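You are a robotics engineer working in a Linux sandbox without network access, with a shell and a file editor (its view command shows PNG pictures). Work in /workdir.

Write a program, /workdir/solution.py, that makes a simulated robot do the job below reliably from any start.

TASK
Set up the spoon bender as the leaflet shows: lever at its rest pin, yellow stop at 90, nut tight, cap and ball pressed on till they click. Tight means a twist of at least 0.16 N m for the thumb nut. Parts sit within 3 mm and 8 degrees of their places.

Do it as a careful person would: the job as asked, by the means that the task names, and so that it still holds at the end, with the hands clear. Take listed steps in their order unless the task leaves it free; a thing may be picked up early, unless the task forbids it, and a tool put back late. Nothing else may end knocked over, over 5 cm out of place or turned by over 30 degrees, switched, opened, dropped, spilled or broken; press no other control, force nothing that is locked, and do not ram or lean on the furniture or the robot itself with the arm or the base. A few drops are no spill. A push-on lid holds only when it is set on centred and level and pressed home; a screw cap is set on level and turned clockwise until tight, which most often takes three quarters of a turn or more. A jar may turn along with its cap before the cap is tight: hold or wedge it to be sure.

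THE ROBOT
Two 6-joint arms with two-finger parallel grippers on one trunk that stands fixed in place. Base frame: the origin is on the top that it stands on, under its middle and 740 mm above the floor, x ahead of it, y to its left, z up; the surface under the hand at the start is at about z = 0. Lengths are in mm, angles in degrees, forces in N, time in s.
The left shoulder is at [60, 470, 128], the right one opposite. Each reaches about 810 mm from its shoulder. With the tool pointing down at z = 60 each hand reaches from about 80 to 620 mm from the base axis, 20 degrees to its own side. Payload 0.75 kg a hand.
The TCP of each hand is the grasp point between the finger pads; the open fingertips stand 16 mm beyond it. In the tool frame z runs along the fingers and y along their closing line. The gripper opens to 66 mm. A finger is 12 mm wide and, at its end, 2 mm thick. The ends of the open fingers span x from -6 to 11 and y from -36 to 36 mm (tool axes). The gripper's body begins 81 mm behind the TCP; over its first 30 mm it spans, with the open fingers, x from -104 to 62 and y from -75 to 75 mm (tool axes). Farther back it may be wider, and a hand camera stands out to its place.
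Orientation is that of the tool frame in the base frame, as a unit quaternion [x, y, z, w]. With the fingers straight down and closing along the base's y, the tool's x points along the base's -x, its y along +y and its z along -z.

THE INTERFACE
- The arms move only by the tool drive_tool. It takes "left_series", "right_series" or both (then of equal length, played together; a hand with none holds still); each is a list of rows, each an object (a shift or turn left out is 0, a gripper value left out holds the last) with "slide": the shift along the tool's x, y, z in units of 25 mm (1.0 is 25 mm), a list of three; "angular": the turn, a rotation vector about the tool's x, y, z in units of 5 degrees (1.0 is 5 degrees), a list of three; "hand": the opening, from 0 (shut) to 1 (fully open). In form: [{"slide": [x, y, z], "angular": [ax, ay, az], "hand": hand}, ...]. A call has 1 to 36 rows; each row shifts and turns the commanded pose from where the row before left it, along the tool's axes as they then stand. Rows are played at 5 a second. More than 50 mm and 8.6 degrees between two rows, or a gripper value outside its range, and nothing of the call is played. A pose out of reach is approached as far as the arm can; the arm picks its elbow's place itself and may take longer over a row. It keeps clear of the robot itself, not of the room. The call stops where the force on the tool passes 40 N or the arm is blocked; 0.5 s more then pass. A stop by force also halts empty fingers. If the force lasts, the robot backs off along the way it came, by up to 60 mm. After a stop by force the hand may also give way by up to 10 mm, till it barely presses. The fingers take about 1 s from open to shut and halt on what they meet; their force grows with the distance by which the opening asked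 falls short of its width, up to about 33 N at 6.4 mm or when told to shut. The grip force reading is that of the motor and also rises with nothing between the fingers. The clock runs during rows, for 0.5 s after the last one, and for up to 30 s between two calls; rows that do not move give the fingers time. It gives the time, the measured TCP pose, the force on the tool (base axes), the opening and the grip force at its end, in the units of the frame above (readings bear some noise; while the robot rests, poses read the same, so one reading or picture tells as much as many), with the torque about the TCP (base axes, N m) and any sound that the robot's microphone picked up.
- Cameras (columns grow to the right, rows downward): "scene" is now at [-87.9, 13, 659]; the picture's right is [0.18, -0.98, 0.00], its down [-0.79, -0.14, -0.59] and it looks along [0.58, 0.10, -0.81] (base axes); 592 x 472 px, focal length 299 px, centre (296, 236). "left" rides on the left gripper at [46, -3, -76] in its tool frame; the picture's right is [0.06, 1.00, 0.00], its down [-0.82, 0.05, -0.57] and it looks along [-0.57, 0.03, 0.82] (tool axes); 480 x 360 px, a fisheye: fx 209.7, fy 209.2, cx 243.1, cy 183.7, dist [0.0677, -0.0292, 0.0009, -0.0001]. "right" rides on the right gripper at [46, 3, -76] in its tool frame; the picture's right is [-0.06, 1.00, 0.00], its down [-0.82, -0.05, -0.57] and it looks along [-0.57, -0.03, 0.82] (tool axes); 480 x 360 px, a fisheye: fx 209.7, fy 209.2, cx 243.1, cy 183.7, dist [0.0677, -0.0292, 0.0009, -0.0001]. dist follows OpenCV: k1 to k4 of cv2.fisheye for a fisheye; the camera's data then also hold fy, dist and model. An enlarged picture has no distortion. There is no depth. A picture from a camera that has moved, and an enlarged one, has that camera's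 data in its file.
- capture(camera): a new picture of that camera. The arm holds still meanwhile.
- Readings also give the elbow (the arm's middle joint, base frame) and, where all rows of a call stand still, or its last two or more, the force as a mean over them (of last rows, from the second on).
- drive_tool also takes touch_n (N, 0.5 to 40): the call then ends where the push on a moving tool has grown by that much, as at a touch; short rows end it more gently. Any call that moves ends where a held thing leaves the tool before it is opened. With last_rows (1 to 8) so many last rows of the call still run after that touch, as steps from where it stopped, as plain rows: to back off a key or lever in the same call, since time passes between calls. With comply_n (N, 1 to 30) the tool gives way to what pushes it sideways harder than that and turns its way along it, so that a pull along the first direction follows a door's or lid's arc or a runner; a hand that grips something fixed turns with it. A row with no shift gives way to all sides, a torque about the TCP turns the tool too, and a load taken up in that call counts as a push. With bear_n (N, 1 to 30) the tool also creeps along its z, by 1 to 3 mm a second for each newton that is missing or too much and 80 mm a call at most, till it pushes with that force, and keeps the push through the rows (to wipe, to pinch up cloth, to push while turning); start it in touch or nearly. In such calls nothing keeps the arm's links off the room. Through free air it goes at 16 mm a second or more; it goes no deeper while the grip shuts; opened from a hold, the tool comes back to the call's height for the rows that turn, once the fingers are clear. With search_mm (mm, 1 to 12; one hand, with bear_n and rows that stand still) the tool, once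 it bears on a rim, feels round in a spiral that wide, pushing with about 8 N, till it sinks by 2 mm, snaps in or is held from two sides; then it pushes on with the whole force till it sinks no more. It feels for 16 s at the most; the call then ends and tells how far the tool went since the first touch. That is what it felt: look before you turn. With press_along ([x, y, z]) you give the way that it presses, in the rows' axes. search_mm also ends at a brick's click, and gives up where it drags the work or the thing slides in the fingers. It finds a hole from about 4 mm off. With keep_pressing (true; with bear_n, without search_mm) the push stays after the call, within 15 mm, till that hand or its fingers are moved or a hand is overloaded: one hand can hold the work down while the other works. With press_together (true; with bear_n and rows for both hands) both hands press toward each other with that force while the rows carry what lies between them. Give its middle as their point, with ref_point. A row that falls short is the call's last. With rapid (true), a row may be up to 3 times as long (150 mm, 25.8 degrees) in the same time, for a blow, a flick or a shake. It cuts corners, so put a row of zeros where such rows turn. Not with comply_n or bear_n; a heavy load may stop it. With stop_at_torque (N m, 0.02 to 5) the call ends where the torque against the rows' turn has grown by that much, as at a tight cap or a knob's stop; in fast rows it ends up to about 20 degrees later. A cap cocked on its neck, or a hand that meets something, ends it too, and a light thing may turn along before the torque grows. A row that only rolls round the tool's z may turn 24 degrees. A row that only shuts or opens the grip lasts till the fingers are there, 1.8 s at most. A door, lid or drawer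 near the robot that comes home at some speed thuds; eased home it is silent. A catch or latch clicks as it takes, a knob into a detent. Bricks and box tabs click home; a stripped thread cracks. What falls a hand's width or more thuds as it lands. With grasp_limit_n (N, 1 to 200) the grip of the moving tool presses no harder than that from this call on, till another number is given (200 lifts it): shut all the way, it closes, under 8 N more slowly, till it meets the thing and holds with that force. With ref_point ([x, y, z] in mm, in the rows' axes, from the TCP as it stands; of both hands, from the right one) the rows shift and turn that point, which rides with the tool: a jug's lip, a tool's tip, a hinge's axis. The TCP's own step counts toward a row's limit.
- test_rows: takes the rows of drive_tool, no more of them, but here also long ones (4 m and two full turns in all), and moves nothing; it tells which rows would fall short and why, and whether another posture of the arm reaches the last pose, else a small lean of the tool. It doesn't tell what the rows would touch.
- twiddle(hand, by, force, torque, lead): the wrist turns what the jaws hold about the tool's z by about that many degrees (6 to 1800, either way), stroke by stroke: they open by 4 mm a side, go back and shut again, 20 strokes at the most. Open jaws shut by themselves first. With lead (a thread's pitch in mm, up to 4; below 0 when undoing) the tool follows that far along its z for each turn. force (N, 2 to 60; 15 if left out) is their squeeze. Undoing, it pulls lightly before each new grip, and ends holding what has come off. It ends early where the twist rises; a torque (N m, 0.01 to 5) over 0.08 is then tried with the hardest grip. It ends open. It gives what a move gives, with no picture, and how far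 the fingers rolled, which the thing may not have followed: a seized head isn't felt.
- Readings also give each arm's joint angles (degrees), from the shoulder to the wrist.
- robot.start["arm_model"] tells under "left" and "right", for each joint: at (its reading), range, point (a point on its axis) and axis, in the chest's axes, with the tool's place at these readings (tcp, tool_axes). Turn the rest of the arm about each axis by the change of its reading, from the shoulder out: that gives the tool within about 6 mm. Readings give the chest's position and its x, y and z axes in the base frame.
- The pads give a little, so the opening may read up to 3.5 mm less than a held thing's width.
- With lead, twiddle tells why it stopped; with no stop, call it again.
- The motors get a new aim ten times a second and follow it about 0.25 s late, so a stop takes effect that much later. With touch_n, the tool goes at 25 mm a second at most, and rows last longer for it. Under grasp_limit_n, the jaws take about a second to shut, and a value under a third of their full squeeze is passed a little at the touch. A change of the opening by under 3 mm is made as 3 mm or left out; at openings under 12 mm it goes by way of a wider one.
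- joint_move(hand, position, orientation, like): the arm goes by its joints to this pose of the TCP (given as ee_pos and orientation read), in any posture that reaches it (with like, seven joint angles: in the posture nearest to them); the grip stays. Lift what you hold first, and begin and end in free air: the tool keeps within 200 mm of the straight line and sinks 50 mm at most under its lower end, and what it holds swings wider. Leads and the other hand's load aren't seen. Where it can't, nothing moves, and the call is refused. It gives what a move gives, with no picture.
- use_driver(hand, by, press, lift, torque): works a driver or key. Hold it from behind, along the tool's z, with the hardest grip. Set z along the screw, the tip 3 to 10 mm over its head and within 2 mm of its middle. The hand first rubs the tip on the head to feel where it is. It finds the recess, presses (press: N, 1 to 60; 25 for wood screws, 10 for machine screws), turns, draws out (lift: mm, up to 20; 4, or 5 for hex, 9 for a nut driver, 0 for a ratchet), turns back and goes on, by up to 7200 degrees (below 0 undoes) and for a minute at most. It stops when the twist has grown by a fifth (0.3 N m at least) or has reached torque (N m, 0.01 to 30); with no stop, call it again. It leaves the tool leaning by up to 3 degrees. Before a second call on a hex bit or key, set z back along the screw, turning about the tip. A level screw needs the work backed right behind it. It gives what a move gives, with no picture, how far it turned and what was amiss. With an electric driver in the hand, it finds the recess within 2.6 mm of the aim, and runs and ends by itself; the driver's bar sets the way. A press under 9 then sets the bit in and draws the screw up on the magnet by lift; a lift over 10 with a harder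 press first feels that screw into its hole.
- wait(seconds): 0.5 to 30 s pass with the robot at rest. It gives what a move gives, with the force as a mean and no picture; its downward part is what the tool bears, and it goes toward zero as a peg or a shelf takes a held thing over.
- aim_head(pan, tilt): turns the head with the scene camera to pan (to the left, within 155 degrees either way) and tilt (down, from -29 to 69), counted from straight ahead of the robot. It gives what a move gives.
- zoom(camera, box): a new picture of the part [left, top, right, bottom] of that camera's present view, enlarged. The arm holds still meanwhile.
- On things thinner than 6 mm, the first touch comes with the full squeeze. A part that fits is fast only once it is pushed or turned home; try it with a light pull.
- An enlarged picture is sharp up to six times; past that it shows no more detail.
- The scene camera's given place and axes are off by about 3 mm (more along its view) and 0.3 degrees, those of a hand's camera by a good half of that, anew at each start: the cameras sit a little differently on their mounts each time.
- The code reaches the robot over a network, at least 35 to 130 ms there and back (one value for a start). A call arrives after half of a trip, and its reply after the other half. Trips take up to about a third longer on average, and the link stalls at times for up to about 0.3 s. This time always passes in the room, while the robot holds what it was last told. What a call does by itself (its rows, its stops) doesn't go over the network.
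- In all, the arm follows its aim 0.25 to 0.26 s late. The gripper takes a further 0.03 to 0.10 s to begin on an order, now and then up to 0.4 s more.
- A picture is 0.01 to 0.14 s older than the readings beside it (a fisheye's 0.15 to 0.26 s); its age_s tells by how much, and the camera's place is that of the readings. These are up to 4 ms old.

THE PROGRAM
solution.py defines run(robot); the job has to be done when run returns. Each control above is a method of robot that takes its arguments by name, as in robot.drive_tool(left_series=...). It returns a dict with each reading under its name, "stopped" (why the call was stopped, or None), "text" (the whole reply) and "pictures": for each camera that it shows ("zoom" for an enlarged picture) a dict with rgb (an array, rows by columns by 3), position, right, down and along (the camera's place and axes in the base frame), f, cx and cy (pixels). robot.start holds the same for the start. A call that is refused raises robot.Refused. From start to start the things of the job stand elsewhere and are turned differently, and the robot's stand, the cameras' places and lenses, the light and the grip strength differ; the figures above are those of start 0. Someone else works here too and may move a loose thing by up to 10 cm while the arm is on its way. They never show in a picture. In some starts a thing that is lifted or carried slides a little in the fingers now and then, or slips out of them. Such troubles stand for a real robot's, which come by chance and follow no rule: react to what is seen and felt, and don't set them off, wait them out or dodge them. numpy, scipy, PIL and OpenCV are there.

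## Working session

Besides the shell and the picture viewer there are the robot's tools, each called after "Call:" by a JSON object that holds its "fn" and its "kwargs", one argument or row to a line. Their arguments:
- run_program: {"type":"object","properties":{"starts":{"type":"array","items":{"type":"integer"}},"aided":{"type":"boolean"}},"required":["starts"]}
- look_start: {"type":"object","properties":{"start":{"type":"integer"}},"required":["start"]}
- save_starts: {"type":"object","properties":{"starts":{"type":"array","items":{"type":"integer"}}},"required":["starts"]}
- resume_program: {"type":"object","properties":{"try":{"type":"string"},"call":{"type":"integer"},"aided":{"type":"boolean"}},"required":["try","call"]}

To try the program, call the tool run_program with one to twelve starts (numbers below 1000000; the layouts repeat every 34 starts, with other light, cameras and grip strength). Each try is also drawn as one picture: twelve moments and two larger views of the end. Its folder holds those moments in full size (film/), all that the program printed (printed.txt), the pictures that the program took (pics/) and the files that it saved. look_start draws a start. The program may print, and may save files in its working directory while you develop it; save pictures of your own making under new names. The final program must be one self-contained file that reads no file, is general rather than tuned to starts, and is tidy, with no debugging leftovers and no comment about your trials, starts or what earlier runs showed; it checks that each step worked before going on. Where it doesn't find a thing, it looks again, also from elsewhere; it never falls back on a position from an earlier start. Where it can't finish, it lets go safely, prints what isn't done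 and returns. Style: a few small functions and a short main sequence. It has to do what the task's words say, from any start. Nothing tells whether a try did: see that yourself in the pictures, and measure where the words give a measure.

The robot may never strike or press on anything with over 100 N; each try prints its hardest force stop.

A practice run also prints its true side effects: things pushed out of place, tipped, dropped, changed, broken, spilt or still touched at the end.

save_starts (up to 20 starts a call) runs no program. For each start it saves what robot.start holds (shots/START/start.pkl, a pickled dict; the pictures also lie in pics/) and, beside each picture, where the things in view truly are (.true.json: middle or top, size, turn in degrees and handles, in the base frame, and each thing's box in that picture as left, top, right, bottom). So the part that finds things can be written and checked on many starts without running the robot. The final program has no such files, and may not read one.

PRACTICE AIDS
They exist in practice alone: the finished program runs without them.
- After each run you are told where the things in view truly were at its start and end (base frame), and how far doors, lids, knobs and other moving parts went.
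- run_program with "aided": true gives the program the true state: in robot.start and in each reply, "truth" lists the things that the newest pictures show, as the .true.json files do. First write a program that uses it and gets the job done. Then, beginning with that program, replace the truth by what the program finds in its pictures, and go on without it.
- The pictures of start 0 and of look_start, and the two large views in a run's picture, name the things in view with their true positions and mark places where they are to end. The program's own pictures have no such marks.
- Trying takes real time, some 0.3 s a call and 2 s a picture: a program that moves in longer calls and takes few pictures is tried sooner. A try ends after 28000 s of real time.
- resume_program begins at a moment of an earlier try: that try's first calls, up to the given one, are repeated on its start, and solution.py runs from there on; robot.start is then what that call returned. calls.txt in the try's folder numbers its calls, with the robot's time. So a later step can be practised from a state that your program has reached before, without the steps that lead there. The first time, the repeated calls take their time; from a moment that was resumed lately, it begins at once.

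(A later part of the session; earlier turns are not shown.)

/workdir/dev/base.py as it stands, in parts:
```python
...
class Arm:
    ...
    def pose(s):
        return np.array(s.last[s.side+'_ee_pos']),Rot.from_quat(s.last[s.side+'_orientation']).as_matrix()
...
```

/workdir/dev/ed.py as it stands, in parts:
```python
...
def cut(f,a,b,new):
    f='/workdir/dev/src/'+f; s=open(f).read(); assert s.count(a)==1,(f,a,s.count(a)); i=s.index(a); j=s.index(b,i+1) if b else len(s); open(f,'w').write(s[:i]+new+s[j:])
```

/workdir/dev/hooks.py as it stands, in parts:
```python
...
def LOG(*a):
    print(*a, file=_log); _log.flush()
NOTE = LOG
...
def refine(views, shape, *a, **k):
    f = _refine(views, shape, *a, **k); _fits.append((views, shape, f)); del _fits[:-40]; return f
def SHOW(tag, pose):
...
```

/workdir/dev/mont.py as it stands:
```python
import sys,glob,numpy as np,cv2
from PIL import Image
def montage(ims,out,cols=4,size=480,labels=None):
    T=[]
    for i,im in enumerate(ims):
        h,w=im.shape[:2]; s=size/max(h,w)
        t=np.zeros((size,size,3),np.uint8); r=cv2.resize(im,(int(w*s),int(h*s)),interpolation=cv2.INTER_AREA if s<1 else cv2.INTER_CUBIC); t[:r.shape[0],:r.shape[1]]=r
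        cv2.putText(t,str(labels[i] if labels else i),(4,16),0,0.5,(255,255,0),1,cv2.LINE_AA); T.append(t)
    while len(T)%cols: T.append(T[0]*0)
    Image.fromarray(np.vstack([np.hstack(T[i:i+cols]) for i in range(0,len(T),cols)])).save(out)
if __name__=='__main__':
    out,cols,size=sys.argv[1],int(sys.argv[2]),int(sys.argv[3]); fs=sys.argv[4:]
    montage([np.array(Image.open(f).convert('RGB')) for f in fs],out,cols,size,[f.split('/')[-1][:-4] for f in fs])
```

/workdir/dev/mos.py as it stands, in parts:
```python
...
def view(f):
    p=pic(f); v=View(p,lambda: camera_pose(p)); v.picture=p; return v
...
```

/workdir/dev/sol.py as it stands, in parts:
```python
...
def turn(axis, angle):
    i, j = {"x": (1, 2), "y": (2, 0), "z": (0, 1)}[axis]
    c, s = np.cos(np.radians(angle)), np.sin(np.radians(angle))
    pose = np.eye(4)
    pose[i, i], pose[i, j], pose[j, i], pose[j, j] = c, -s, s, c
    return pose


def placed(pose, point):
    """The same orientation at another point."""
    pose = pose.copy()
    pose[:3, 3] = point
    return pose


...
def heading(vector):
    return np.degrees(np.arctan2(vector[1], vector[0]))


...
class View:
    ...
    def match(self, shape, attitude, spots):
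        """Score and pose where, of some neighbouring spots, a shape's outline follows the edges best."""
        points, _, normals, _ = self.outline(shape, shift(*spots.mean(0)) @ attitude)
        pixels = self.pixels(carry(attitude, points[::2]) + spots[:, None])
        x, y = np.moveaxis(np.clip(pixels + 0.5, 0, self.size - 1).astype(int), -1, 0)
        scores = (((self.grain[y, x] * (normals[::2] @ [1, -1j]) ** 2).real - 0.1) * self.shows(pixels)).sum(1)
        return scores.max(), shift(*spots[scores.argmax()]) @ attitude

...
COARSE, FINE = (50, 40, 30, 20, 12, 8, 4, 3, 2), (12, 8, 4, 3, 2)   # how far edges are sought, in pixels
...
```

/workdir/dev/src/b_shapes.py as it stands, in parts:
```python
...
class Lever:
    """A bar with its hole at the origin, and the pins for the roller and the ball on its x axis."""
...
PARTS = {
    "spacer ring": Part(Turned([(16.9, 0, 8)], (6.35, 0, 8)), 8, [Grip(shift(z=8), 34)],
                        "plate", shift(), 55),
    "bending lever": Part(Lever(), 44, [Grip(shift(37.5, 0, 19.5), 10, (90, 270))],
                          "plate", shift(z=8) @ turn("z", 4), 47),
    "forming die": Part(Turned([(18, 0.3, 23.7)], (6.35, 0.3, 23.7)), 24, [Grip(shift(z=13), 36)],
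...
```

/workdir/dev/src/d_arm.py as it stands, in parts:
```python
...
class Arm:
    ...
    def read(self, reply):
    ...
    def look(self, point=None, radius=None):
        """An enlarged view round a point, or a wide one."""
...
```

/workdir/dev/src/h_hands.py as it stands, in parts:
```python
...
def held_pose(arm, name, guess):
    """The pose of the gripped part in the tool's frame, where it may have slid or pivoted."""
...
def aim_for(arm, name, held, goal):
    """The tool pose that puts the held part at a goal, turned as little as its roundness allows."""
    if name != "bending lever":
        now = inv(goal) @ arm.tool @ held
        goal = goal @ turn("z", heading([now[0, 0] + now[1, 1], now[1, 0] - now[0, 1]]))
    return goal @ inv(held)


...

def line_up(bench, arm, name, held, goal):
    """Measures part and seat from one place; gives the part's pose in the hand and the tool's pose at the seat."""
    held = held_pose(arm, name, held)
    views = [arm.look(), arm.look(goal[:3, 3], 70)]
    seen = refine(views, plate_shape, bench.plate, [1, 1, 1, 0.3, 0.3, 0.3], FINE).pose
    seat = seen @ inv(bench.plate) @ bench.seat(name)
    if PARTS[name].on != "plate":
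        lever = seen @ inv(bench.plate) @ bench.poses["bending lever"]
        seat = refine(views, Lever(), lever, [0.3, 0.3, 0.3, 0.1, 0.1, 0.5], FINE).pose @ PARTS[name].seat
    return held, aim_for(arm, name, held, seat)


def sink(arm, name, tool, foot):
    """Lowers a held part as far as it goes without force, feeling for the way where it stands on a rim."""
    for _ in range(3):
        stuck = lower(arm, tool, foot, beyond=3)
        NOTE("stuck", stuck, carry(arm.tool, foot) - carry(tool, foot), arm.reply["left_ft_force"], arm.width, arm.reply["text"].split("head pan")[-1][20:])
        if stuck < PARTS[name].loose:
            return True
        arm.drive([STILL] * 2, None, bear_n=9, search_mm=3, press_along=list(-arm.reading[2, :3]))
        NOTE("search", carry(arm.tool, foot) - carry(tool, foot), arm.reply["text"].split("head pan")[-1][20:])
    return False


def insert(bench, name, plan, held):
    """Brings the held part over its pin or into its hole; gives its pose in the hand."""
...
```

```bash
cd /workdir; cat dev/src/f_find.py; cat dev/hooks.py dev/x1.py dev/none.py dev/ed.py
```

```text
# ---------------------------------------------------------------- finding things

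# Lightness, red against green and blue against green: logarithms, counted from the table's.
TINTS = {"ball handle": (-0.7, 1.1, 0.15), "push cap": (-0.4, -0.76, -0.3), "angle stop": (-0.23, 0.13, -1.06),
         "thumb nut": (-0.7, 0.16, -0.66), "spacer ring": (-0.8, 0.32, -0.5), "bending lever": (-0.9, -0.12, 0.25),
         "roller": (0.35, -0.08, 0.17), "forming die": (-0.3, -0.07, 0.16), "tall stop": (-0.25, -0.06, 0.15)}
LYING = {"ball handle": 80.5, "angle stop": 79.5, "thumb nut": 63}      # other parts lie level
LEAFLET_FACE, LEAFLET = Box((-210, 0, 0), (210, 301, 0)), Box((-210, 0, -170), (210, 301, 0))


def mosaic(bench):
    """One sharp view of the whole working area, joined from six enlarged pictures."""
    whole, rows = bench.look(), []
    for top in (132, 250):
        tiles = [bench.robot.zoom(camera="scene", box=[left, top, left + 148, top + 118])["pictures"]["zoom"]
                 for left in (74, 222, 370)]
        rows.append(np.hstack([tile["rgb"] * (whole.rgb[top:top + 118, left:left + 148].mean((0, 1))
                                              / tile["rgb"].mean((0, 1))) for left, tile in zip((74, 222, 370), tiles)]))
    picture = dict(tiles[0], rgb=np.vstack(rows), cy=tiles[0]["cy"] + len(rows[0]))
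    return View(picture, whole.locate)


def tints(view):
    """Each pixel's tint against the table's, which fills most of the working area."""
    pixels = view.pixels(grid(250, 10) + [300, 100, 0])
    tones = view.tones - np.median(sample(view.tones, pixels[view.shows(pixels)]), axis=0)
    return tones @ np.array([[1 / 3, 1, 0], [1 / 3, -1, -1], [1 / 3, 0, 1]], np.float32)


def find_furniture(bench):
    """The two leaflets, the back wall behind them, and the left wall, where the table's brightness drops."""
    view, wall = bench.whole, Box((0, -2000, 0), (500, 2000, 1500))
    for ys in (range(-60, 420, 5), range(-660, -330, 5)):
        spots = np.array([[x, y, 0.0] for x in range(370, 640, 5) for y in ys])
        guesses = [view.match(LEAFLET_FACE, turn("z", yaw) @ turn("x", 61.7), spots) for yaw in range(-114, -65, 2)]
        bench.solids.append((shift(-5) @ max(guesses, key=lambda guess: guess[0])[1], LEAFLET))
    bench.solids.append((shift(max(pose[0, 3] for pose, _ in bench.solids) + 200), wall))
    ys = np.arange(540, 760, 2.0)
    brightness = sample(view.tones[..., 0], view.pixels([[[x, y, 0] for x in range(250, 480, 6)] for y in ys]))
    drop = np.clip(brightness[:-4] - brightness[4:], -0.25, 0.25).mean(1)
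    bench.solids.append((shift(y=ys[drop.argmax()]) @ turn("z", 90), wall))


def mark(name):
    """A point of a part round which its tint shows."""
    return np.array([90, 0, 10] if name == "bending lever" else [0, 0, 0.85 * PARTS[name].height])


def resting(name, tilt, yaw=0):
    """A part's pose on the table, with its mark over the origin."""
    pose = turn("z", yaw) @ turn("y", tilt) @ shift(*-mark(name))
    return shift(z=-lowest(name, pose)) @ pose


def attitudes(name):
    """The poses in which a part usually rests, and those in which it may also."""
    standing, inverted, lying = (resting(name, tilt) for tilt in (0, 180, LYING.get(name, 90)))
    if name == "bending lever":
        return [turn("z", yaw) @ standing for yaw in range(0, 360, 4)], []
    lying = [turn("z", yaw) @ lying for yaw in range(0, 360, 12)]
    if name == "ball handle":
        return lying + [standing], []
    return [standing], lying + [inverted] * (name not in ("spacer ring", "forming die", "roller"))


def best_fit(view, name, guesses, rise):
    """Of the likeliest guesses (score, pose), the one that explains most; rise: how far heights may be off."""
    fits, shape = [], PARTS[name].shape
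    for _, pose in sorted(guesses, key=lambda guess: -guess[0])[:6]:
        spin = 4 if name == "bending lever" else 0.01
        spread = [4, 4, rise, 0.2, 0.2, spin] if abs(pose[2, 2]) > 0.9 else [rise, 4, 4, 8, 1, 0.01]
        fits += [refine([view], shape, pose, spread, reaches) for reaches in (FINE, FINE[2:])]
    return max(fits, key=lambda fit: (fit.support - 0.3) * len(view.outline(shape, fit.pose)[0]), default=NO_FIT)


def find_part(bench, view, name, tint):
    """Searches a view for a part, among the pixels of its tint that nothing known accounts for."""
    known = [(pose, PARTS[other].shape) for other, pose in bench.poses.items() if other != name]
    known += [(bench.plate, solid) for solid in PLATE_SOLIDS[1:]] + ROBOT_SOLIDS[1:]
    leeway = [0.35, 0.1, 0.14] + 0.25 * np.abs(TINTS[name])
    mask = (norm((tint - TINTS[name]) / leeway, axis=2) < 1) & (view.covered(known) == 0)
    mask = cv2.dilate(cv2.erode(mask.astype(np.uint8), np.ones((4, 4))), np.ones((17, 17)))
    pixels = np.argwhere(mask[::3, ::3])[:, ::-1] * 3
    spots = view.on_level(pixels, 10)
    pixels = pixels[(spots[:, 0] > 30) & (spots[:, 1] > -290) & (distance(bench.solids, spots) > 0)]
    patches = [pixels[(pixels // 120 == cell).all(1)] for cell in np.unique(pixels // 120, axis=0)]
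    guesses = []
    for poses in attitudes(name):
        for patch, pose in itertools.product(patches, poses):
            height = carry(pose, mark(name))[2]
            spots = view.on_level(patch, height + PLATE_TOP)
            over_plate = PLATE.distance(carry(inv(bench.plate), spots) * [1, 1, 0]) <= 0
            spots[~over_plate] = view.on_level(patch[~over_plate], height)
            guesses.append(view.match(PARTS[name].shape, pose, spots - height * UP))
        fit = best_fit(view, name, guesses, 0.1)
        if fit.support > 0.6:
            break
    return fit


def survey(bench):
    """Finds the loose parts, and the other things on the table, with both arms out of the way."""
    for arm in bench.arms.values():
        park(arm)
    view = mosaic(bench)
    tint = tints(view)
    bench.poses = {name: pose for name, pose in bench.poses.items() if name not in bench.loose}
    for name in filter(bench.loose.__contains__, TINTS):
        fit = find_part(bench, view, name, tint)
        if fit.support > 0.45:
            bench.poses[name] = fit.pose
    known = cv2.dilate(view.covered(bench.things()[len(bench.solids):]), np.ones((9, 9)))
    other = cv2.erode((norm(tint / [0.6, 0.07, 0.11], axis=2) > 1).astype(np.uint8), np.ones((3, 3))) > known
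    spots = view.on_level(np.argwhere(other[::3, ::3])[:, ::-1] * 3, 20)
    bench.clutter = spots[(spots[:, 0] > 40) & (distance(bench.solids, spots) > 0)]


def look_closely(bench, arm, name):
    """Measures a part from the hand that hovers over it."""
    part, pose = PARTS[name], bench.poses.pop(name)
    middle, radius = ([70, 0, 10], 110) if name == "bending lever" else ([0, 0, part.height / 2], part.height / 2 + 35)
    view = arm.look(carry(pose, middle), radius)
    guesses = [view.match(part.shape, turn("z", yaw) @ placed(pose, 0), grid(22, 0.8) + pose[:3, 3])
               for yaw in ((0,) if upright(pose) and name != "bending lever" else range(-9, 10, 3))]
    fit = best_fit(view, name, guesses, 3)
    if fit.support < 0.45:
        raise Trouble(f"the {name} is not where it was seen")
    bench.poses[name] = fit.pose



import pickle, time, traceback
np.set_printoptions(suppress=True, linewidth=200, precision=2)
np.random.seed(0)
_log = open('log.txt', 'w')
def LOG(*a):
    print(*a, file=_log); _log.flush()
NOTE = LOG
_vi = View.__init__; _count = [0]; _last = {}
def _vinit(self, picture, *a):
    _vi(self, picture, *a); self.picture = picture; _count[0] += 1; self.k = _count[0]
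View.__init__ = _vinit
_refine = refine; _fits = []
def refine(views, shape, *a, **k):
    f = _refine(views, shape, *a, **k); _fits.append((views, shape, f)); del _fits[:-40]; return f
def SHOW(tag, pose):
    for views, shape, f in _fits[::-1]:
        if np.allclose(f.pose, pose):
            for v in views:
                im = np.clip(v.picture['rgb'], 0, 255).astype(np.uint8).copy()
                for p in v.outline(shape, pose)[1]:
                    if abs(p).max() < 3000: cv2.circle(im, tuple(int(c) for c in np.round(p * 16)), 16, (255, 0, 255), -1, cv2.LINE_AA, 4)
                cv2.imwrite('v%03d_%s.jpg' % (v.k, tag.replace(' ', '_')), im[..., ::-1])
                pickle.dump(dict(picture=v.picture, pose=v.pose, fit=pose), open('v%03d.pkl' % v.k, 'wb'))
            return 'v%d sup %.2f' % (views[0].k, f.support)
    return '?'
def wrap(fn):
    def deco(g):
        old = globals()[fn]; globals()[fn] = lambda *a, **k: g(old, *a, **k)
    return deco
@wrap('best_fit')
def _(old, view, name, guesses, rise):
    f = old(view, name, guesses, rise)
    if rise > 1 and f.pose is not None: LOG('  close', SHOW('close_' + name, f.pose))
    return f
@wrap('look_closely')
def _(old, bench, arm, name):
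    g = bench.poses[name]; old(bench, arm, name); LOG('  moved', bench.poses[name][:3, 3] - g[:3, 3], step_between(g, bench.poses[name])[3:])
@wrap('held_pose')
def _(old, arm, name, guess):
    try: h = old(arm, name, guess)
    except Trouble:
        if _fits: LOG('  held?', SHOW('lost_' + name, _fits[-1][2].pose), arm.width)
        raise
    LOG('  held', SHOW('held_' + name, arm.tool @ h), h[:3, 3], step_between(guess, h), 'w', arm.width); return h
@wrap('survey')
def _(old, bench):
    old(bench); names = bench.loose; LOG('survey', {k.split()[-1] if k != 'angle stop' else 'angle': (*p[:3, 3].round().astype(int).tolist(), round(lean(p[:3, 2]))) for k, p in bench.poses.items() if k in names}, len(bench.clutter))
@wrap('calibrate')
def _(old, b):
    old(b); LOG('cal', b.errors[:12], b.errors[12:24], b.errors[24:], b.plate[:2, 3], heading(b.plate[:2, 0]))
def truths(robot, cam='scene'):
    r = robot.capture(camera=cam)
    return [] if 'truth' not in r else r['truth']['things'] if isinstance(r['truth'], dict) else r['truth']
print_ = print
def print(*a, **k):
    print_(*a, **k) if k else LOG('PRINT', *a)
@wrap('mount')
def _(old, b, name):
    LOG('==', name, 't', b.arms['left'].reply['time_s']); old(b, name)
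@wrap('take')
def _(old, b, name, plan):
    LOG(' take', plan.arm.side, 'w', plan.width, 'slant %.0f' % lean(-plan.hold[:3, 2]), 'tilt %.0f' % lean(-(b.poses[name] @ plan.hold)[:3, 2]), 'to', plan.goal[:3, 3], round(lean(plan.goal[:3, 2]))); return old(b, name, plan)
class Counting:
    def __init__(self, robot): self._r, self.n, self.start, self.Refused = robot, 0, robot.start, robot.Refused
    def __getattr__(self, k):
        f = getattr(self._r, k)
        def g(**a):
            self.n += 1; return f(**a)
        return g
def SAVE(b, tag):
    arms = {s: {k: v for k, v in vars(a).items() if k not in ('robot', 'reply')} for s, a in b.arms.items()}
    own = {k: v for k, v in vars(b).items() if k in ('head_error', 'plate', 'first_plate', 'errors', 'poses', 'clutter', 'loose')}
    own['solids'] = [(p, s.low, s.high) for p, s in b.solids[3:]]
    pickle.dump((own, arms), open('state_%d.pkl' % b.robot.n, 'wb')); LOG('state', b.robot.n, tag)
def LOAD(robot, f):
    own, arms = pickle.load(open(f, 'rb')); b = Bench.__new__(Bench); vars(b).update(own); b.robot = robot; b.arms = {}
    b.solids = list(ROBOT_SOLIDS) + [(p, Box(lo, hi)) for p, lo, hi in own['solids']]
    for s, d in arms.items():
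        a = b.arms[s] = Arm.__new__(Arm); vars(a).update(d); a.robot = robot; a.reply = robot.start
    return b
@wrap('mount')
def _(old, b, name):
    SAVE(b, name); old(b, name)
@wrap('run')
def _(old, robot):
    try: old(Counting(robot))
    except Exception: LOG(traceback.format_exc()[-900:]); print_('FAILED')
def resume(robot,f):
    b=LOAD(Counting(robot),f)
    try:
        for name in list(b.loose): mount(b,name)
        back_off(b); b.look(); b.look(b.plate[:3,3],130)
    except Exception: LOG(traceback.format_exc()[-600:]); print_('FAILED')

def sub(f,a,b):
    f='/workdir/dev/src/'+f; s=open(f).read(); assert s.count(a)==1,(f,a,s.count(a)); open(f,'w').write(s.replace(a,b))
def cut(f,a,b,new):
    f='/workdir/dev/src/'+f; s=open(f).read(); assert s.count(a)==1,(f,a,s.count(a)); i=s.index(a); j=s.index(b,i+1) if b else len(s); open(f,'w').write(s[:i]+new+s[j:])
```

Call:
{"fn": "resume_program", "kwargs": {
  "try": "019_start1",
  "call": 146,
  "aided": true
}}

```text
start 1: the program ran to its end; ended at 931 s after 402 calls; force stops 1, the hardest at 42 N; side effects: none; picture: runs/020_start1/film.png
truly, at the start (base frame, mm): spacer ring middle [182.0, 179.0, 4.0], turned 57.0 degrees; bending lever middle [344.0, 2.0, 22.0], turned 5.0 degrees; forming die middle [389.0, 391.0, 12.0], turned -175.0 degrees; roller middle [239.0, 410.0, 12.0], turned 82.0 degrees; tall stop middle [577.0, -72.0, 33.0], turned -97.0 degrees; angle stop middle [338.0, -98.0, 21.0], turned 88.0 degrees; thumb nut middle [245.0, 494.0, 12.0], turned 178.0 degrees; push cap middle [145.0, -58.0, 8.0], turned 172.0 degrees; ball handle middle [179.0, 81.0, 15.0], turned 116.0 degrees; leaflet middle [624.0, -490.0, 133.0], turned -90.0 degrees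; long tube middle [380.0, -290.0, 10.0], turned 0.0 degrees; clamp bar middle [370.0, -690.0, 6.0], turned -90.0 degrees; long tube middle [400.0, -230.0, 10.0], turned 0.0 degrees; locating stop middle [442.0, -757.0, 29.0], turned -90.0 degrees; locating stop middle [498.0, -757.0, 29.0], turned -90.0 degrees; short tube middle [360.0, -170.0, 10.0], turned 0.0 degrees
truly, at the end (base frame, mm): spacer ring middle [325.0, 180.0, 34.0], turned 180.0 degrees; bending lever middle [328.0, 109.0, 60.0], turned -87.0 degrees; forming die middle [325.0, 180.0, 60.0], turned -22.0 degrees; roller middle [327.0, 143.0, 60.0], turned -123.0 degrees; tall stop middle [578.0, -71.0, 33.0], turned -99.0 degrees; angle stop middle [320.0, -123.0, 8.0], turned 143.0 degrees; thumb nut middle [325.0, 180.0, 85.0], turned 158.0 degrees; push cap middle [327.0, 143.0, 81.0], turned 84.0 degrees; ball handle middle [332.0, 36.0, 74.0], turned 12.0 degrees; long tube middle [380.0, -290.0, 10.0], turned 0.0 degrees; long tube middle [400.0, -230.0, 10.0], turned 0.0 degrees; leaflet middle [624.0, -490.0, 133.0], turned -90.0 degrees; clamp bar middle [370.0, -690.0, 6.0], turned -90.0 degrees; short tube middle [360.0, -170.0, 10.0], turned 0.0 degrees; short tube middle [480.0, -170.0, 10.0], turned 0.0 degrees; leaflet middle [609.0, 208.0, 133.0], turned -88.0 degrees
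FAILED
```

```bash
cd /workdir; cut -c1-260 runs/020_start1/log.txt
```

```text
state 0 thumb nut
== thumb nut t 220.3
 take left w 30.5 slant 0 tilt 0 to [326.33 180.7   72.  ] 0
  close v1 sup 0.70
  moved [ 2.12 -0.37 -1.41] [0.01 0.01 0.  ]
  held v2 sup 0.57 [-0.27 -0.32 29.07] [-0.4   0.13  0.54  1.12 -0.16  0.  ] w 30.2
  held v3 sup 0.52 [ 0.43 -0.67 30.59] [-0.53  0.55 -1.53  2.49  0.84  0.  ] w 30.2
entry [-0.35  0.46 15.9 ] [0.79 0.71 0.33]
stuck 8.544879682124218 [ 0.36 -1.36  8.54] [-3.4, 3.2, 18.4] 30.2 
stroke 85.97216867542559 None [0.23, 0.07, 0.12] [ 0.39 -0.57 -3.3 ] 30.4 
stroke 299.57699721333694 None [0.07, 0.03, 0.09] [-0.47 -0.3  -2.77] 31.0 
stroke 299.0819057111715 None [0.09, 0.1, 0.08] [-0.68 -0.2  -1.41] 31.2 
stroke 298.82683956726504 None [0.03, -0.01, 0.12] [-0.35 -0.38 -1.17] 31.2 
stroke 298.4799195447018 None [0.2, 0.01, 0.09] [ 0.43 -0.28 -1.31] 31.2 
stroke 299.076954856367 None [0.22, 0.04, 0.06] [-0.14 -0.42 -1.4 ] 31.2 
stroke 299.1005517252198 None [0.17, 0.07, 0.09] [ 0.42 -0.47 -0.92] 31.2 
stroke 269.43639617445257 stopped in row 20 (left hand): the torque grew by the amount asked; the commanded pose is now the measured one [0.03, -0.02, -0.12] [ 3.56  1.39 -0.79] 31.2 
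stopped in row 20 (left hand): the torque grew by the amount asked; the commanded pose is now the measured one
tight -149.33871360751937 -148.03161763152895 None [0.13, -0.04, 0.27] 31.2 
tight -147.32548681382264 -146.03161763152895 None [0.16, -0.03, 0.29] 31.2 
tight -145.31162170853145 -144.03161763152895 None [0.16, -0.01, 0.34] 31.2 
tight -143.6062450551605 -142.03161763152895 None [0.06, -0.09, 0.37] 31.2 
  close v6 sup 0.75
seat [-0.65 -0.01  0.2   0.   -0.01  0.  ]
state 85 roller
== roller t 388.1
 take left w 26 slant 0 tilt 0 to [330.09 143.48  48.21] 0
  close v7 sup 0.97
  moved [ 0.88  0.57 -1.23] [-0.02 -0.   -0.  ]
  held v8 sup 0.80 [ 3.72  0.47 22.17] [ 0.01 -0.92  0.83 -1.18 -0.65 -0.  ] w 24.5
  held v9 sup 0.83 [ 4.99 -0.16 22.09] [ 1.18 -0.79  0.05  1.02  0.57  0.  ] w 24.5
entry [ 0.17  0.53 36.75] [0.35 0.47 0.06]
stuck 0.05812678620024769 [ 0.43 -0.01  0.06] [-1.6, 0.8, 9.8] 24.5 
  close v12 sup 0.81
seat [-0.96 -1.17  0.96 -0.05  0.06  0.  ]
state 121 push cap
== push cap t 436.6
 take left w 18 slant 0 tilt 0 to [330.09 143.49  72.21] 0
  close v13 sup 0.89
  moved [-0.53  1.4   0.56] [0.   0.01 0.  ]
  held v14 sup 0.95 [ 3.07  0.58 17.47] [-0.28  0.28  1.63 -0.42 -0.34 -0.  ] w 16.5
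  held v15 sup 0.89 [ 3.29 -0.15 17.66] [ 0.18 -0.74 -0.19  0.08  0.08 -0.  ] w 16.5
entry [ 0.45 -0.43 12.47] [-0.06 -0.16  0.16]
stuck 0.4773223482165605 [-0.89 -0.14  0.48] [-3.5, 2.3, 17.2] 16.5 
press [ 2.08 -3.29 17.69] [-3.7, 3.6, 20.8] 16.5 None 
press [ 2.28 -3.38 17.7 ] [-5.8, 3.8, 26.3] 16.5 None 
press [ 2.24 -3.43 17.59] [-6.6, 5.3, 32.9] 16.5 None 
press [ 2.33 -3.34 17.7 ] [0.4, 0.2, -1.0] 16.5 stopped in row 2 (left hand): the force on the tool passed its limit at 42 N (the readings are from after the stop); the commanded pose is now the measured one 
stops so far: 1, the hardest at 42 N
stopped in row 2 (left hand): the force on the tool passed its limit at 42 N (the readings are from after the stop); the commanded pose is now the measured one
  close v18 sup 0.97
seat [-0.33 -0.52  2.28  0.03 -0.03  0.  ]
state 159 ball handle
== ball handle t 487.4
 take right w 33 slant 55 tilt 25 to [180. -20.   0.] 0
  close v19 sup 0.95
  moved [-0.69  4.09 -3.97] [-1.77  0.43 -0.  ]
  held v20 sup 0.85 [30.91 -1.09 27.78] [-1.74 -0.8   0.28  0.32  0.82 -0.  ] w 31.2
  held v21 sup 0.89 [30.97 -1.31 26.63] [-0.99 -0.22  0.6   0.25 -0.29  0.  ] w 31.2
 take left w 33 slant 0 tilt 0 to [342.54  36.7   48.27] 0
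  close v22 sup 0.95
  moved [-1.26 -3.05  0.12] [ 0.    0.01 -0.  ]
  held v23 sup 0.90 [ 2.1   0.39 40.94] [-0.21  0.71  2.19  0.65 -0.06  0.  ] w 31.2
  held v24 sup 0.84 [ 2.95 -0.69 40.9 ] [-1.1  -0.83  0.05 -0.07  0.08  0.  ] w 31.2
entry [ 0.48  0.22 22.37] [ 0.65  0.75 -0.33]
stuck 19.455052796888374 [ 0.12  0.69 19.46] [0.3, -1.9, 12.4] 31.2 
stops so far: 1, the hardest at 42 N
search [-2.49  2.28 19.07] 
stops so far: 1, the hardest at 42 N
stuck 19.038902943875676 [-2.56  2.32 19.04] [1.6, -1.6, 17.2] 31.2 
stops so far: 1, the hardest at 42 N
search [-1.82  2.84 19.14] 
stops so far: 1, the hardest at 42 N
stuck 19.03876205245482 [-1.4   1.94 19.04] [0.4, 3.1, 19.5] 31.0 
stops so far: 1, the hardest at 42 N
search [-0.39 -2.23 -0.1 ] 
stops so far: 1, the hardest at 42 N
stopped in row 2 (left hand): it sank and bears again, or is held from two sides; the commanded pose is now the measured one
  held v27 sup 0.94 [ 3.74 -2.3  39.83] [-1.17 -1.35  1.08 -2.74  1.64  0.  ] w 30.8
entry [ 0.    0.23 22.48] [ 0.25 -0.14  0.31]
stuck 19.580912607097098 [ 0.89 -0.53 19.58] [0.4, -1.8, 12.3] 30.8 
stops so far: 1, the hardest at 42 N
search [ 3.35 -1.7  18.98] 
stops so far: 1, the hardest at 42 N
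stuck 19.076862863220605 [ 3.26 -1.95 19.08] [3.2, 0.9, 17.8] 30.6 
stops so far: 1, the hardest at 42 N
search [ 1.18  1.25 18.36] 
stops so far: 1, the hardest at 42 N
stuck 18.26709646752436 [ 1.21  1.32 18.27] [1.3, -5.0, 14.6] 30.4 
stops so far: 1, the hardest at 42 N
search [ 3.99  1.67 18.26] 
stops so far: 1, the hardest at 42 N
  held v30 sup 0.75 [ 3.57 -2.51 38.12] [ 0.07 -0.33  1.7  -0.35 -0.12 -0.  ] w 30.2
entry [ 0.1   0.24 21.29] [0.28 0.48 0.55]
stuck 19.313761978406234 [ 1.85 -2.28 19.31] [2.3, -3.6, 10.7] 30.2 
stops so far: 1, the hardest at 42 N
search [ 4.54 -4.28 19.  ] 
stops so far: 1, the hardest at 42 N
stuck 16.73727898136174 [ 8.13 -6.36 16.74] [3.6, -0.9, 15.6] 29.1 
stops so far: 1, the hardest at 42 N
press [ 6.96 -8.21 55.81] [0.8, 1.5, 18.9] 29.1 None 
stops so far: 1, the hardest at 42 N
press [ 6.85 -8.2  55.84] [1.3, 0.3, 23.2] 29.1 None 
stops so far: 1, the hardest at 42 N
press [ 7.22 -9.45 55.64] [1.5, 1.3, 24.9] 29.3 None 
stops so far: 1, the hardest at 42 N
press [  7.61 -10.7   55.16] [1.8, 1.3, 27.7] 29.3 None 
stops so far: 1, the hardest at 42 N
press [  6.33 -14.74  53.69] [1.7, 0.0, 26.9] 28.7 None 
stops so far: 1, the hardest at 42 N
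press [  6.81 -15.81  53.01] [3.5, -1.7, 31.9] 28.7 None 
stops so far: 1, the hardest at 42 N
press [  6.56 -17.75  52.13] [1.4, -1.8, 28.8] 28.9 None 
stops so far: 1, the hardest at 42 N
  close v33 sup 0.21
PRINT the ball handle is not seen on its seat
survey {'handle': (491, -79, 11, 80), 'angle': (337, -107, 5, 80), 'stop': (586, -71, -1, 0)} 15620
 take right w 33 slant 40 tilt 40 to [180. -20.   0.] 0
  close v36 sup 0.90
  moved [ 1.88  3.86 -0.82] [ 0.1  -0.21 -0.  ]
  held v37 sup 0.88 [-21.1   -0.71  29.7 ] [-1.49  0.89  2.02 -0.93 -1.55  0.  ] w 30.0
PRINT a pose is out of reach
survey {'handle': (178, 8, 11, 81), 'angle': (337, -107, 5, 80), 'stop': (587, -70, -1, 0)} 15569
 take right w 33 slant 50 tilt 31 to [180. -20.   0.] 0
  close v40 sup 0.92
  moved [-0.55  2.48 -3.13] [-1.57 -0.02 -0.48]
  held v41 sup 0.83 [27.49  0.05 30.17] [-0.52  0.18  1.63  1.42 -0.05 -0.  ] w 31.0
  held v42 sup 0.97 [27.53 -0.86 30.12] [-0.06 -0.91  0.02  0.19  1.01  0.  ] w 31.0
 take left w 33 slant 0 tilt 0 to [342.54  36.7   48.27] 0
  close v43 sup 0.91
  moved [-6.11 -2.26 -0.08] [ 0.01 -0.02  0.  ]
  held v44 sup 0.87 [ 0.99 -2.67 40.88] [ 1.45  1.71  2.12  1.14 -2.22 -0.  ] w 31.0
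  held v45 sup 0.87 [ 1.43 -3.54 40.36] [ 0.99 -0.18  0.46  0.9  -2.91  0.  ] w 30.6
entry [-0.88  1.91 20.51] [0.34 0.   0.01]
stuck 18.791400553939816 [ 0.21  0.71 18.79] [-0.4, 0.4, 10.6] 30.6 
stops so far: 1, the hardest at 42 N
search [-6.03  3.16 10.29] 
stops so far: 1, the hardest at 42 N
stopped in row 2 (left hand): it sank and bears again, or is held from two sides; the commanded pose is now the measured one
stuck 10.192406017333042 [-5.9   3.04 10.19] [2.0, -4.4, 10.8] 29.1 
stops so far: 1, the hardest at 42 N
press [-7.99  3.62 51.58] [2.0, -2.5, 14.3] 29.1 None 
stops so far: 1, the hardest at 42 N
press [-7.98  3.5  51.51] [0.2, -1.5, 17.6] 29.4 None 
stops so far: 1, the hardest at 42 N
press [-8.01  3.55 51.3 ] [-0.4, -0.4, 18.9] 29.4 None 
stops so far: 1, the hardest at 42 N
press [-7.99  3.52 51.3 ] [-2.4, 3.2, 22.5] 29.4 None 
stops so far: 1, the hardest at 42 N
press [-7.9   3.44 51.22] [-2.0, 3.7, 26.7] 29.4 None 
stops so far: 1, the hardest at 42 N
press [-7.8   3.4  51.11] [-3.0, 4.6, 30.0] 29.4 None 
stops so far: 1, the hardest at 42 N
press [-7.62  3.03 50.95] [-4.3, 7.1, 32.6] 29.4 None 
stops so far: 1, the hardest at 42 N
  close v48 sup 0.27
PRINT the ball handle is not seen on its seat
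survey {'handle': (368, 38, 0, 0), 'angle': (337, -107, 5, 80), 'stop': (587, -70, -1, 0)} 15676
PRINT no hand can get at the ball handle
survey {'handle': (368, 38, 0, 0), 'angle': (337, -108, 5, 80), 'stop': (587, -70, -1, 0)} 15664
PRINT no hand can get at the ball handle
survey {'handle': (367, 38, 0, 0), 'angle': (338, -108, 5, 80), 'stop': (587, -70, -1, 0)} 15672
PRINT no hand can get at the ball handle
ne 1259, in _
    SAVE(b, name); old(b, name)
                   ~~~^^^^^^^^^
  File "solution.py", line 1204, in <lambda>
    old = globals()[fn]; globals()[fn] = lambda *a, **k: g(old, *a, **k)
                                                         ~^^^^^^^^^^^^^^
  File "solution.py", line 1235, in _
    LOG('==', name, 't', b.arms['left'].reply['time_s']); old(b, name)
                                                          ~~~^^^^^^^^^
  File "solution.py", line 1166, in mount
    raise Trouble(f"the {name} could not be fitted")
<run_path>.Trouble: the ball handle could not be fitted
```

View /workdir/runs/020_start1/film.png

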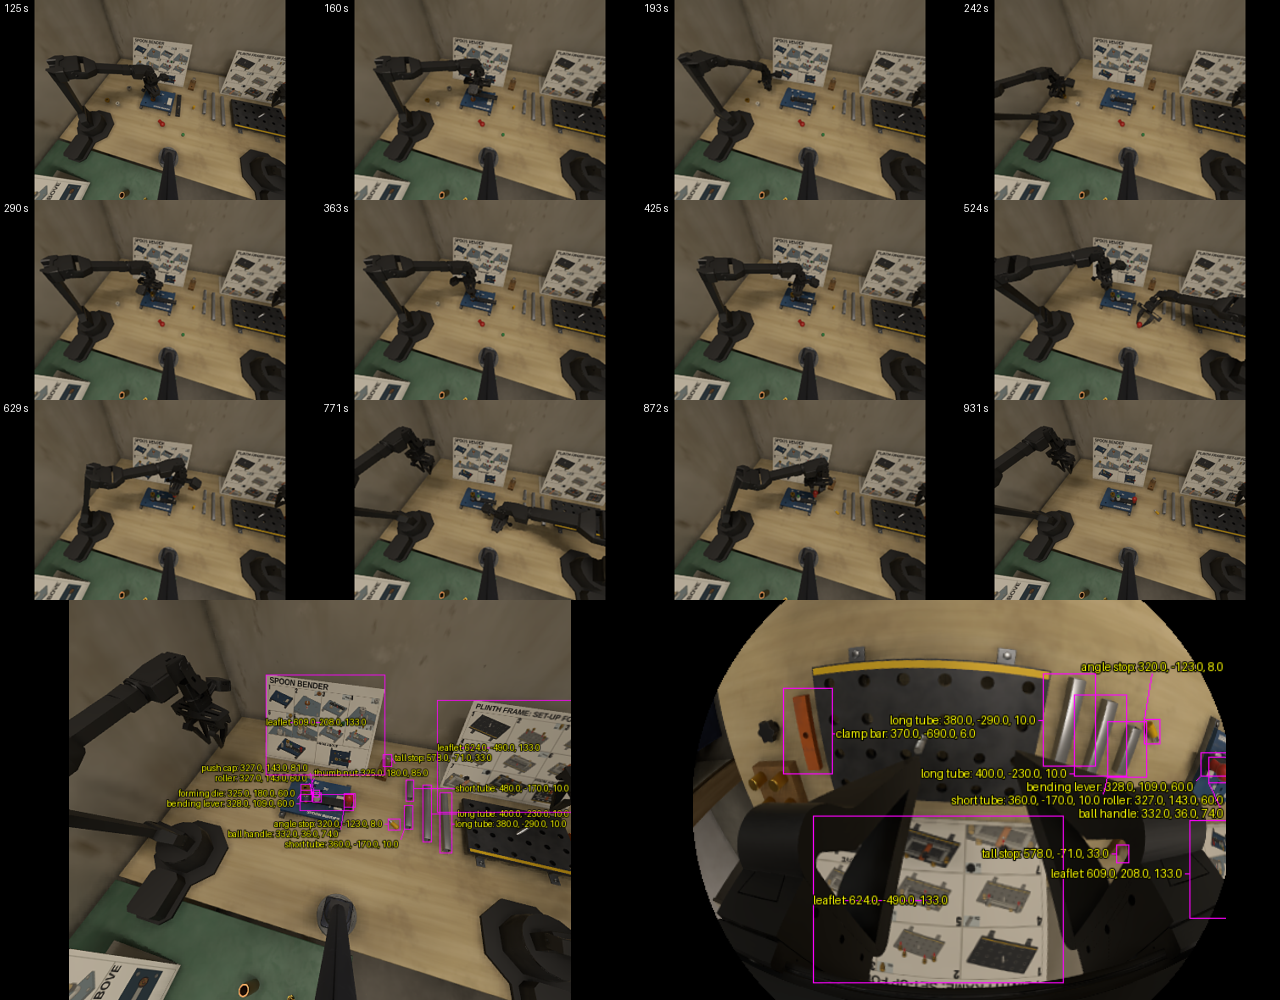

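```bash
cd /workdir; ls runs/020_start1 | head -100 | tr '\n' ' '; echo; grep -n -i -E "click|sound|thud|crack|heard" runs/020_start1/calls.txt | cut -c1-250 | head -20; sed -n 285,310p runs/020_start1/calls.txt | cut -c1-200; cat runs/020_start1/printed.txt | head -20
```

```text
calls.txt film film.png log.txt pics printed.txt solution.py state_0.pkl state_121.pkl state_159.pkl state_85.pkl v001.pkl v001_close_thumb_nut.jpg v002.pkl v002_held_thumb_nut.jpg v003.pkl v003_held_thumb_nut.jpg v006.pkl v006_close_thumb_nut.jpg v007.pkl v007_close_roller.jpg v008.pkl v008_held_roller.jpg v009.pkl v009_held_roller.jpg v012.pkl v012_close_roller.jpg v013.pkl v013_close_push_cap.jpg v014.pkl v014_held_push_cap.jpg v015.pkl v015_held_push_cap.jpg v018.pkl v018_close_push_cap.jpg v019.pkl v019_close_ball_handle.jpg v020.pkl v020_held_ball_handle.jpg v021.pkl v021_held_ball_handle.jpg v022.pkl v022_close_ball_handle.jpg v023.pkl v023_held_ball_handle.jpg v024.pkl v024_held_ball_handle.jpg v027.pkl v027_held_ball_handle.jpg v030.pkl v030_held_ball_handle.jpg v033.pkl v033_close_ball_handle.jpg v036.pkl v036_close_ball_handle.jpg v037.pkl v037_held_ball_handle.jpg v040.pkl v040_close_ball_handle.jpg v041.pkl v041_held_ball_handle.jpg v042.pkl v042_held_ball_handle.jpg v043.pkl v043_close_ball_handle.jpg v044.pkl v044_held_ball_handle.jpg v045.pkl v045_held_ball_handle.jpg v048.pkl v048_close_ball_handle.jpg 
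285 467.7 s zoom
286 467.9 s zoom
287 468.0 s zoom
288 469.2 s drive_tool
289 470.2 s drive_tool
290 471.2 s drive_tool
291 472.2 s drive_tool
292 473.2 s drive_tool
293 474.2 s drive_tool
294 475.2 s drive_tool
295 476.2 s drive_tool
296 477.2 s drive_tool
297 478.1 s drive_tool
298 479.1 s drive_tool
299 480.1 s drive_tool
300 481.3 s drive_tool
301 482.3 s drive_tool
302 483.5 s drive_tool
303 485.3 s drive_tool
304 485.4 s zoom
305 487.4 s drive_tool
306 489.3 s drive_tool
307 497.2 s drive_tool
308 499.4 s drive_tool
309 499.4 s zoom
310 501.1 s drive_tool
FAILED
```

```bash
cd /workdir; python3 dev/mont.py view/m.png 4 400 runs/020_start1/v018*.jpg runs/020_start1/v023*.jpg runs/020_start1/v024*.jpg runs/020_start1/v027*.jpg runs/020_start1/v030*.jpg runs/020_start1/v033*.jpg runs/020_start1/v045*.jpg runs/020_start1/v048*.jpg
```

```text
(no output)
```

View /workdir/view/m.png

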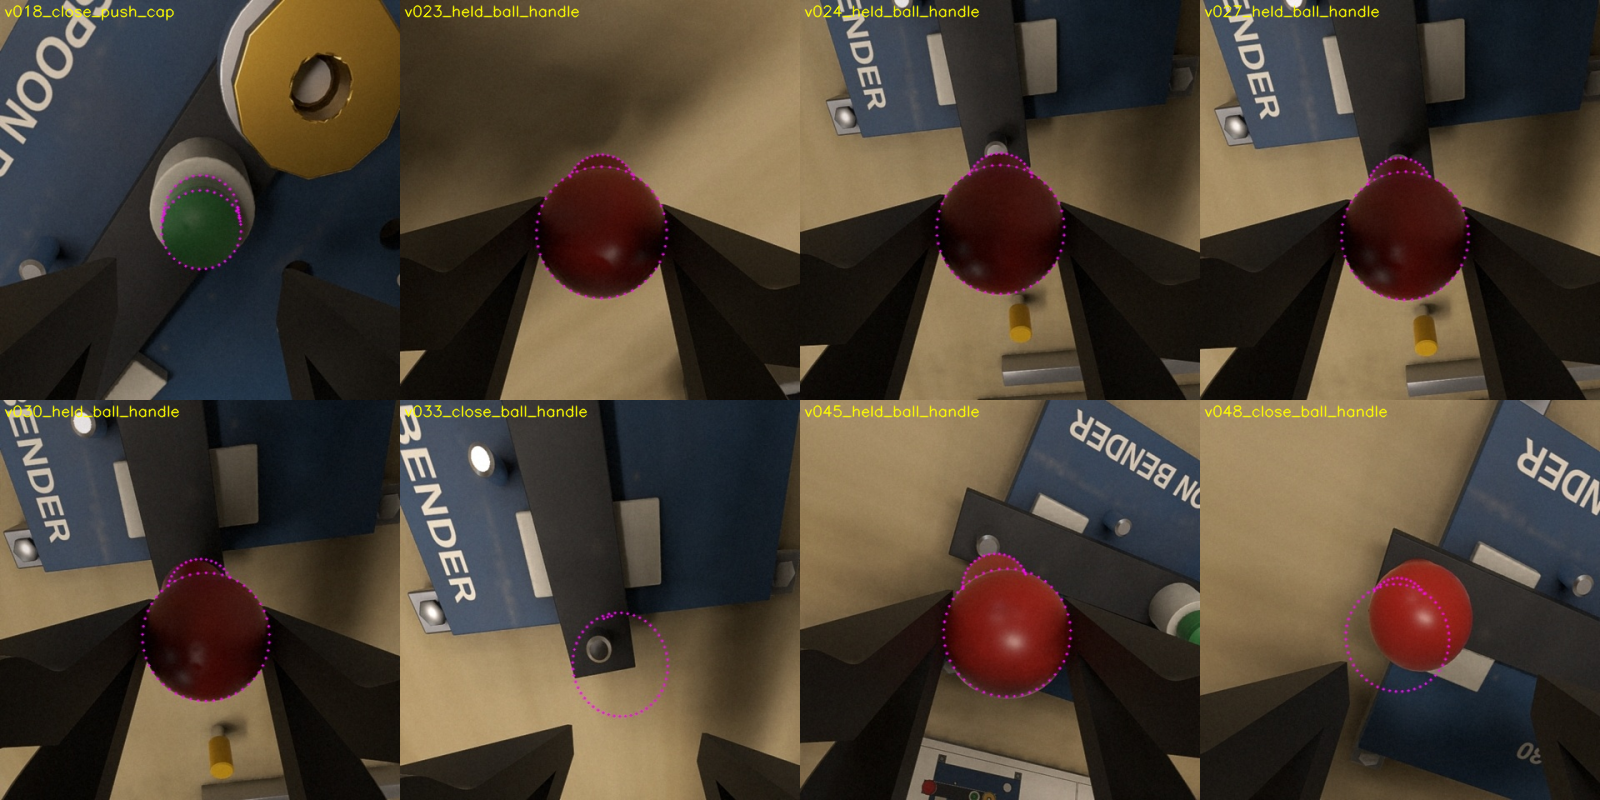

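```bash
cd /workdir; python3 - <<'E'
import sys; sys.path.insert(0,'dev')
from ed import *
s=open('dev/hooks.py').read()
s=s.replace("""            self.n += 1; return f(**a)
""","""            self.n += 1; r = f(**a)
            extra = {k: v for k, v in r.items() if k not in self.start and k not in ('truth', 'pictures', 'stopped', 'text') and not k.startswith('stops so far')}
            if extra: LOG('   #', self.n, extra)
            odd = [l for l in r['text'].split('\\n') if any(w in l for w in ('click', 'sound', 'thud', 'crack', 'heard'))]
            if odd: LOG('   ##', self.n, odd)
            return r
""")
open('dev/hooks.py','w').write(s)
import re
for f in ('h_hands.py','i_job.py'):
    p='dev/src/'+f; s=open(p).read()
    s=s.replace(', arm.reply["text"].split("head pan")[-1][20:])',')')
    open(p,'w').write(s)
cut('h_hands.py','def line_up(','def sink(','''def sight_lever(views, plate, guess):
    """The pose of the lever on its post, round which it turns freely."""
    seat = plate @ placed(np.eye(4), PARTS["bending lever"].seat[:3, 3])
    angle = heading((inv(seat) @ guess)[:2, 0])
    poses = [seat @ turn("z", angle + change) for change in np.arange(-8, 8.1, 0.5)]
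    poses.sort(key=lambda pose: -sum(view.match(Lever(), placed(pose, 0), pose[None, :3, 3])[0] for view in views))
    fits = [refine(views, Lever(), pose, [0.3, 0.3, 0.3, 0.1, 0.1, 1], FINE) for pose in poses[:4]]
    return max(fits, key=lambda fit: fit.support)


def line_up(bench, arm, name, held, goal):
    """Measures part and seat from one place; gives the part's pose in the hand and the tool's pose at the seat."""
    held = held_pose(arm, name, held)
    views = [arm.look(), arm.look(goal[:3, 3], 70)]
    plate = refine(views, plate_shape, bench.plate, [1, 1, 1, 0.3, 0.3, 0.3], FINE).pose
    if PARTS[name].on != "plate":
        fit = sight_lever(views, plate, bench.poses["bending lever"])
        bench.poses["bending lever"] = bench.plate @ inv(plate) @ fit.pose
        NOTE("lever", heading((inv(plate) @ fit.pose)[:2, 0]), SHOW("lever", fit.pose))
    return held, aim_for(arm, name, held, plate @ inv(bench.plate) @ bench.seat(name))


''')
E
(cat dev/x1.py; echo "def run(robot): resume(robot,'/workdir/runs/020_start1/state_121.pkl')") > /tmp/h.py; dev/build.sh /tmp/h.py
```

```text
(no output)
```

Call:
{"fn": "resume_program", "kwargs": {
  "try": "020_start1",
  "call": 267,
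  "aided": true
}}

```text
start 1: the program ran to its end; ended at 950 s after 356 calls; force stops 0; side effects: none; picture: runs/021_start1/film.png
truly, at the start (base frame, mm): spacer ring middle [182.0, 179.0, 4.0], turned 57.0 degrees; bending lever middle [344.0, 2.0, 22.0], turned 5.0 degrees; forming die middle [389.0, 391.0, 12.0], turned -175.0 degrees; roller middle [239.0, 410.0, 12.0], turned 82.0 degrees; tall stop middle [577.0, -72.0, 33.0], turned -97.0 degrees; angle stop middle [338.0, -98.0, 21.0], turned 88.0 degrees; thumb nut middle [245.0, 494.0, 12.0], turned 178.0 degrees; push cap middle [145.0, -58.0, 8.0], turned 172.0 degrees; ball handle middle [179.0, 81.0, 15.0], turned 116.0 degrees; leaflet middle [624.0, -490.0, 133.0], turned -90.0 degrees; long tube middle [380.0, -290.0, 10.0], turned 0.0 degrees; clamp bar middle [370.0, -690.0, 6.0], turned -90.0 degrees; long tube middle [400.0, -230.0, 10.0], turned 0.0 degrees; locating stop middle [442.0, -757.0, 29.0], turned -90.0 degrees; locating stop middle [498.0, -757.0, 29.0], turned -90.0 degrees; short tube middle [360.0, -170.0, 10.0], turned 0.0 degrees
truly, at the end (base frame, mm): spacer ring middle [325.0, 180.0, 34.0], turned 180.0 degrees; bending lever middle [330.0, 108.0, 60.0], turned -86.0 degrees; forming die middle [325.0, 180.0, 60.0], turned -21.0 degrees; roller middle [239.0, 410.0, 12.0], turned 82.0 degrees; tall stop middle [289.0, 222.0, 43.0], turned -12.0 degrees; angle stop middle [386.0, 202.0, 35.0], turned -63.0 degrees; thumb nut middle [241.0, 512.0, 14.0], turned 180.0 degrees; push cap middle [328.0, 143.0, 81.0], turned 96.0 degrees; ball handle middle [335.0, 35.0, 73.0], turned 118.0 degrees; long tube middle [380.0, -290.0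, 10.0], turned 0.0 degrees; long tube middle [400.0, -230.0, 10.0], turned 0.0 degrees; leaflet middle [624.0, -490.0, 133.0], turned -90.0 degrees; clamp bar middle [370.0, -690.0, 6.0], turned -90.0 degrees; short tube middle [360.0, -170.0, 10.0], turned 0.0 degrees; short tube middle [480.0, -170.0, 10.0], turned 0.0 degrees; leaflet middle [609.0, 208.0, 133.0], turned -88.0 degrees
```

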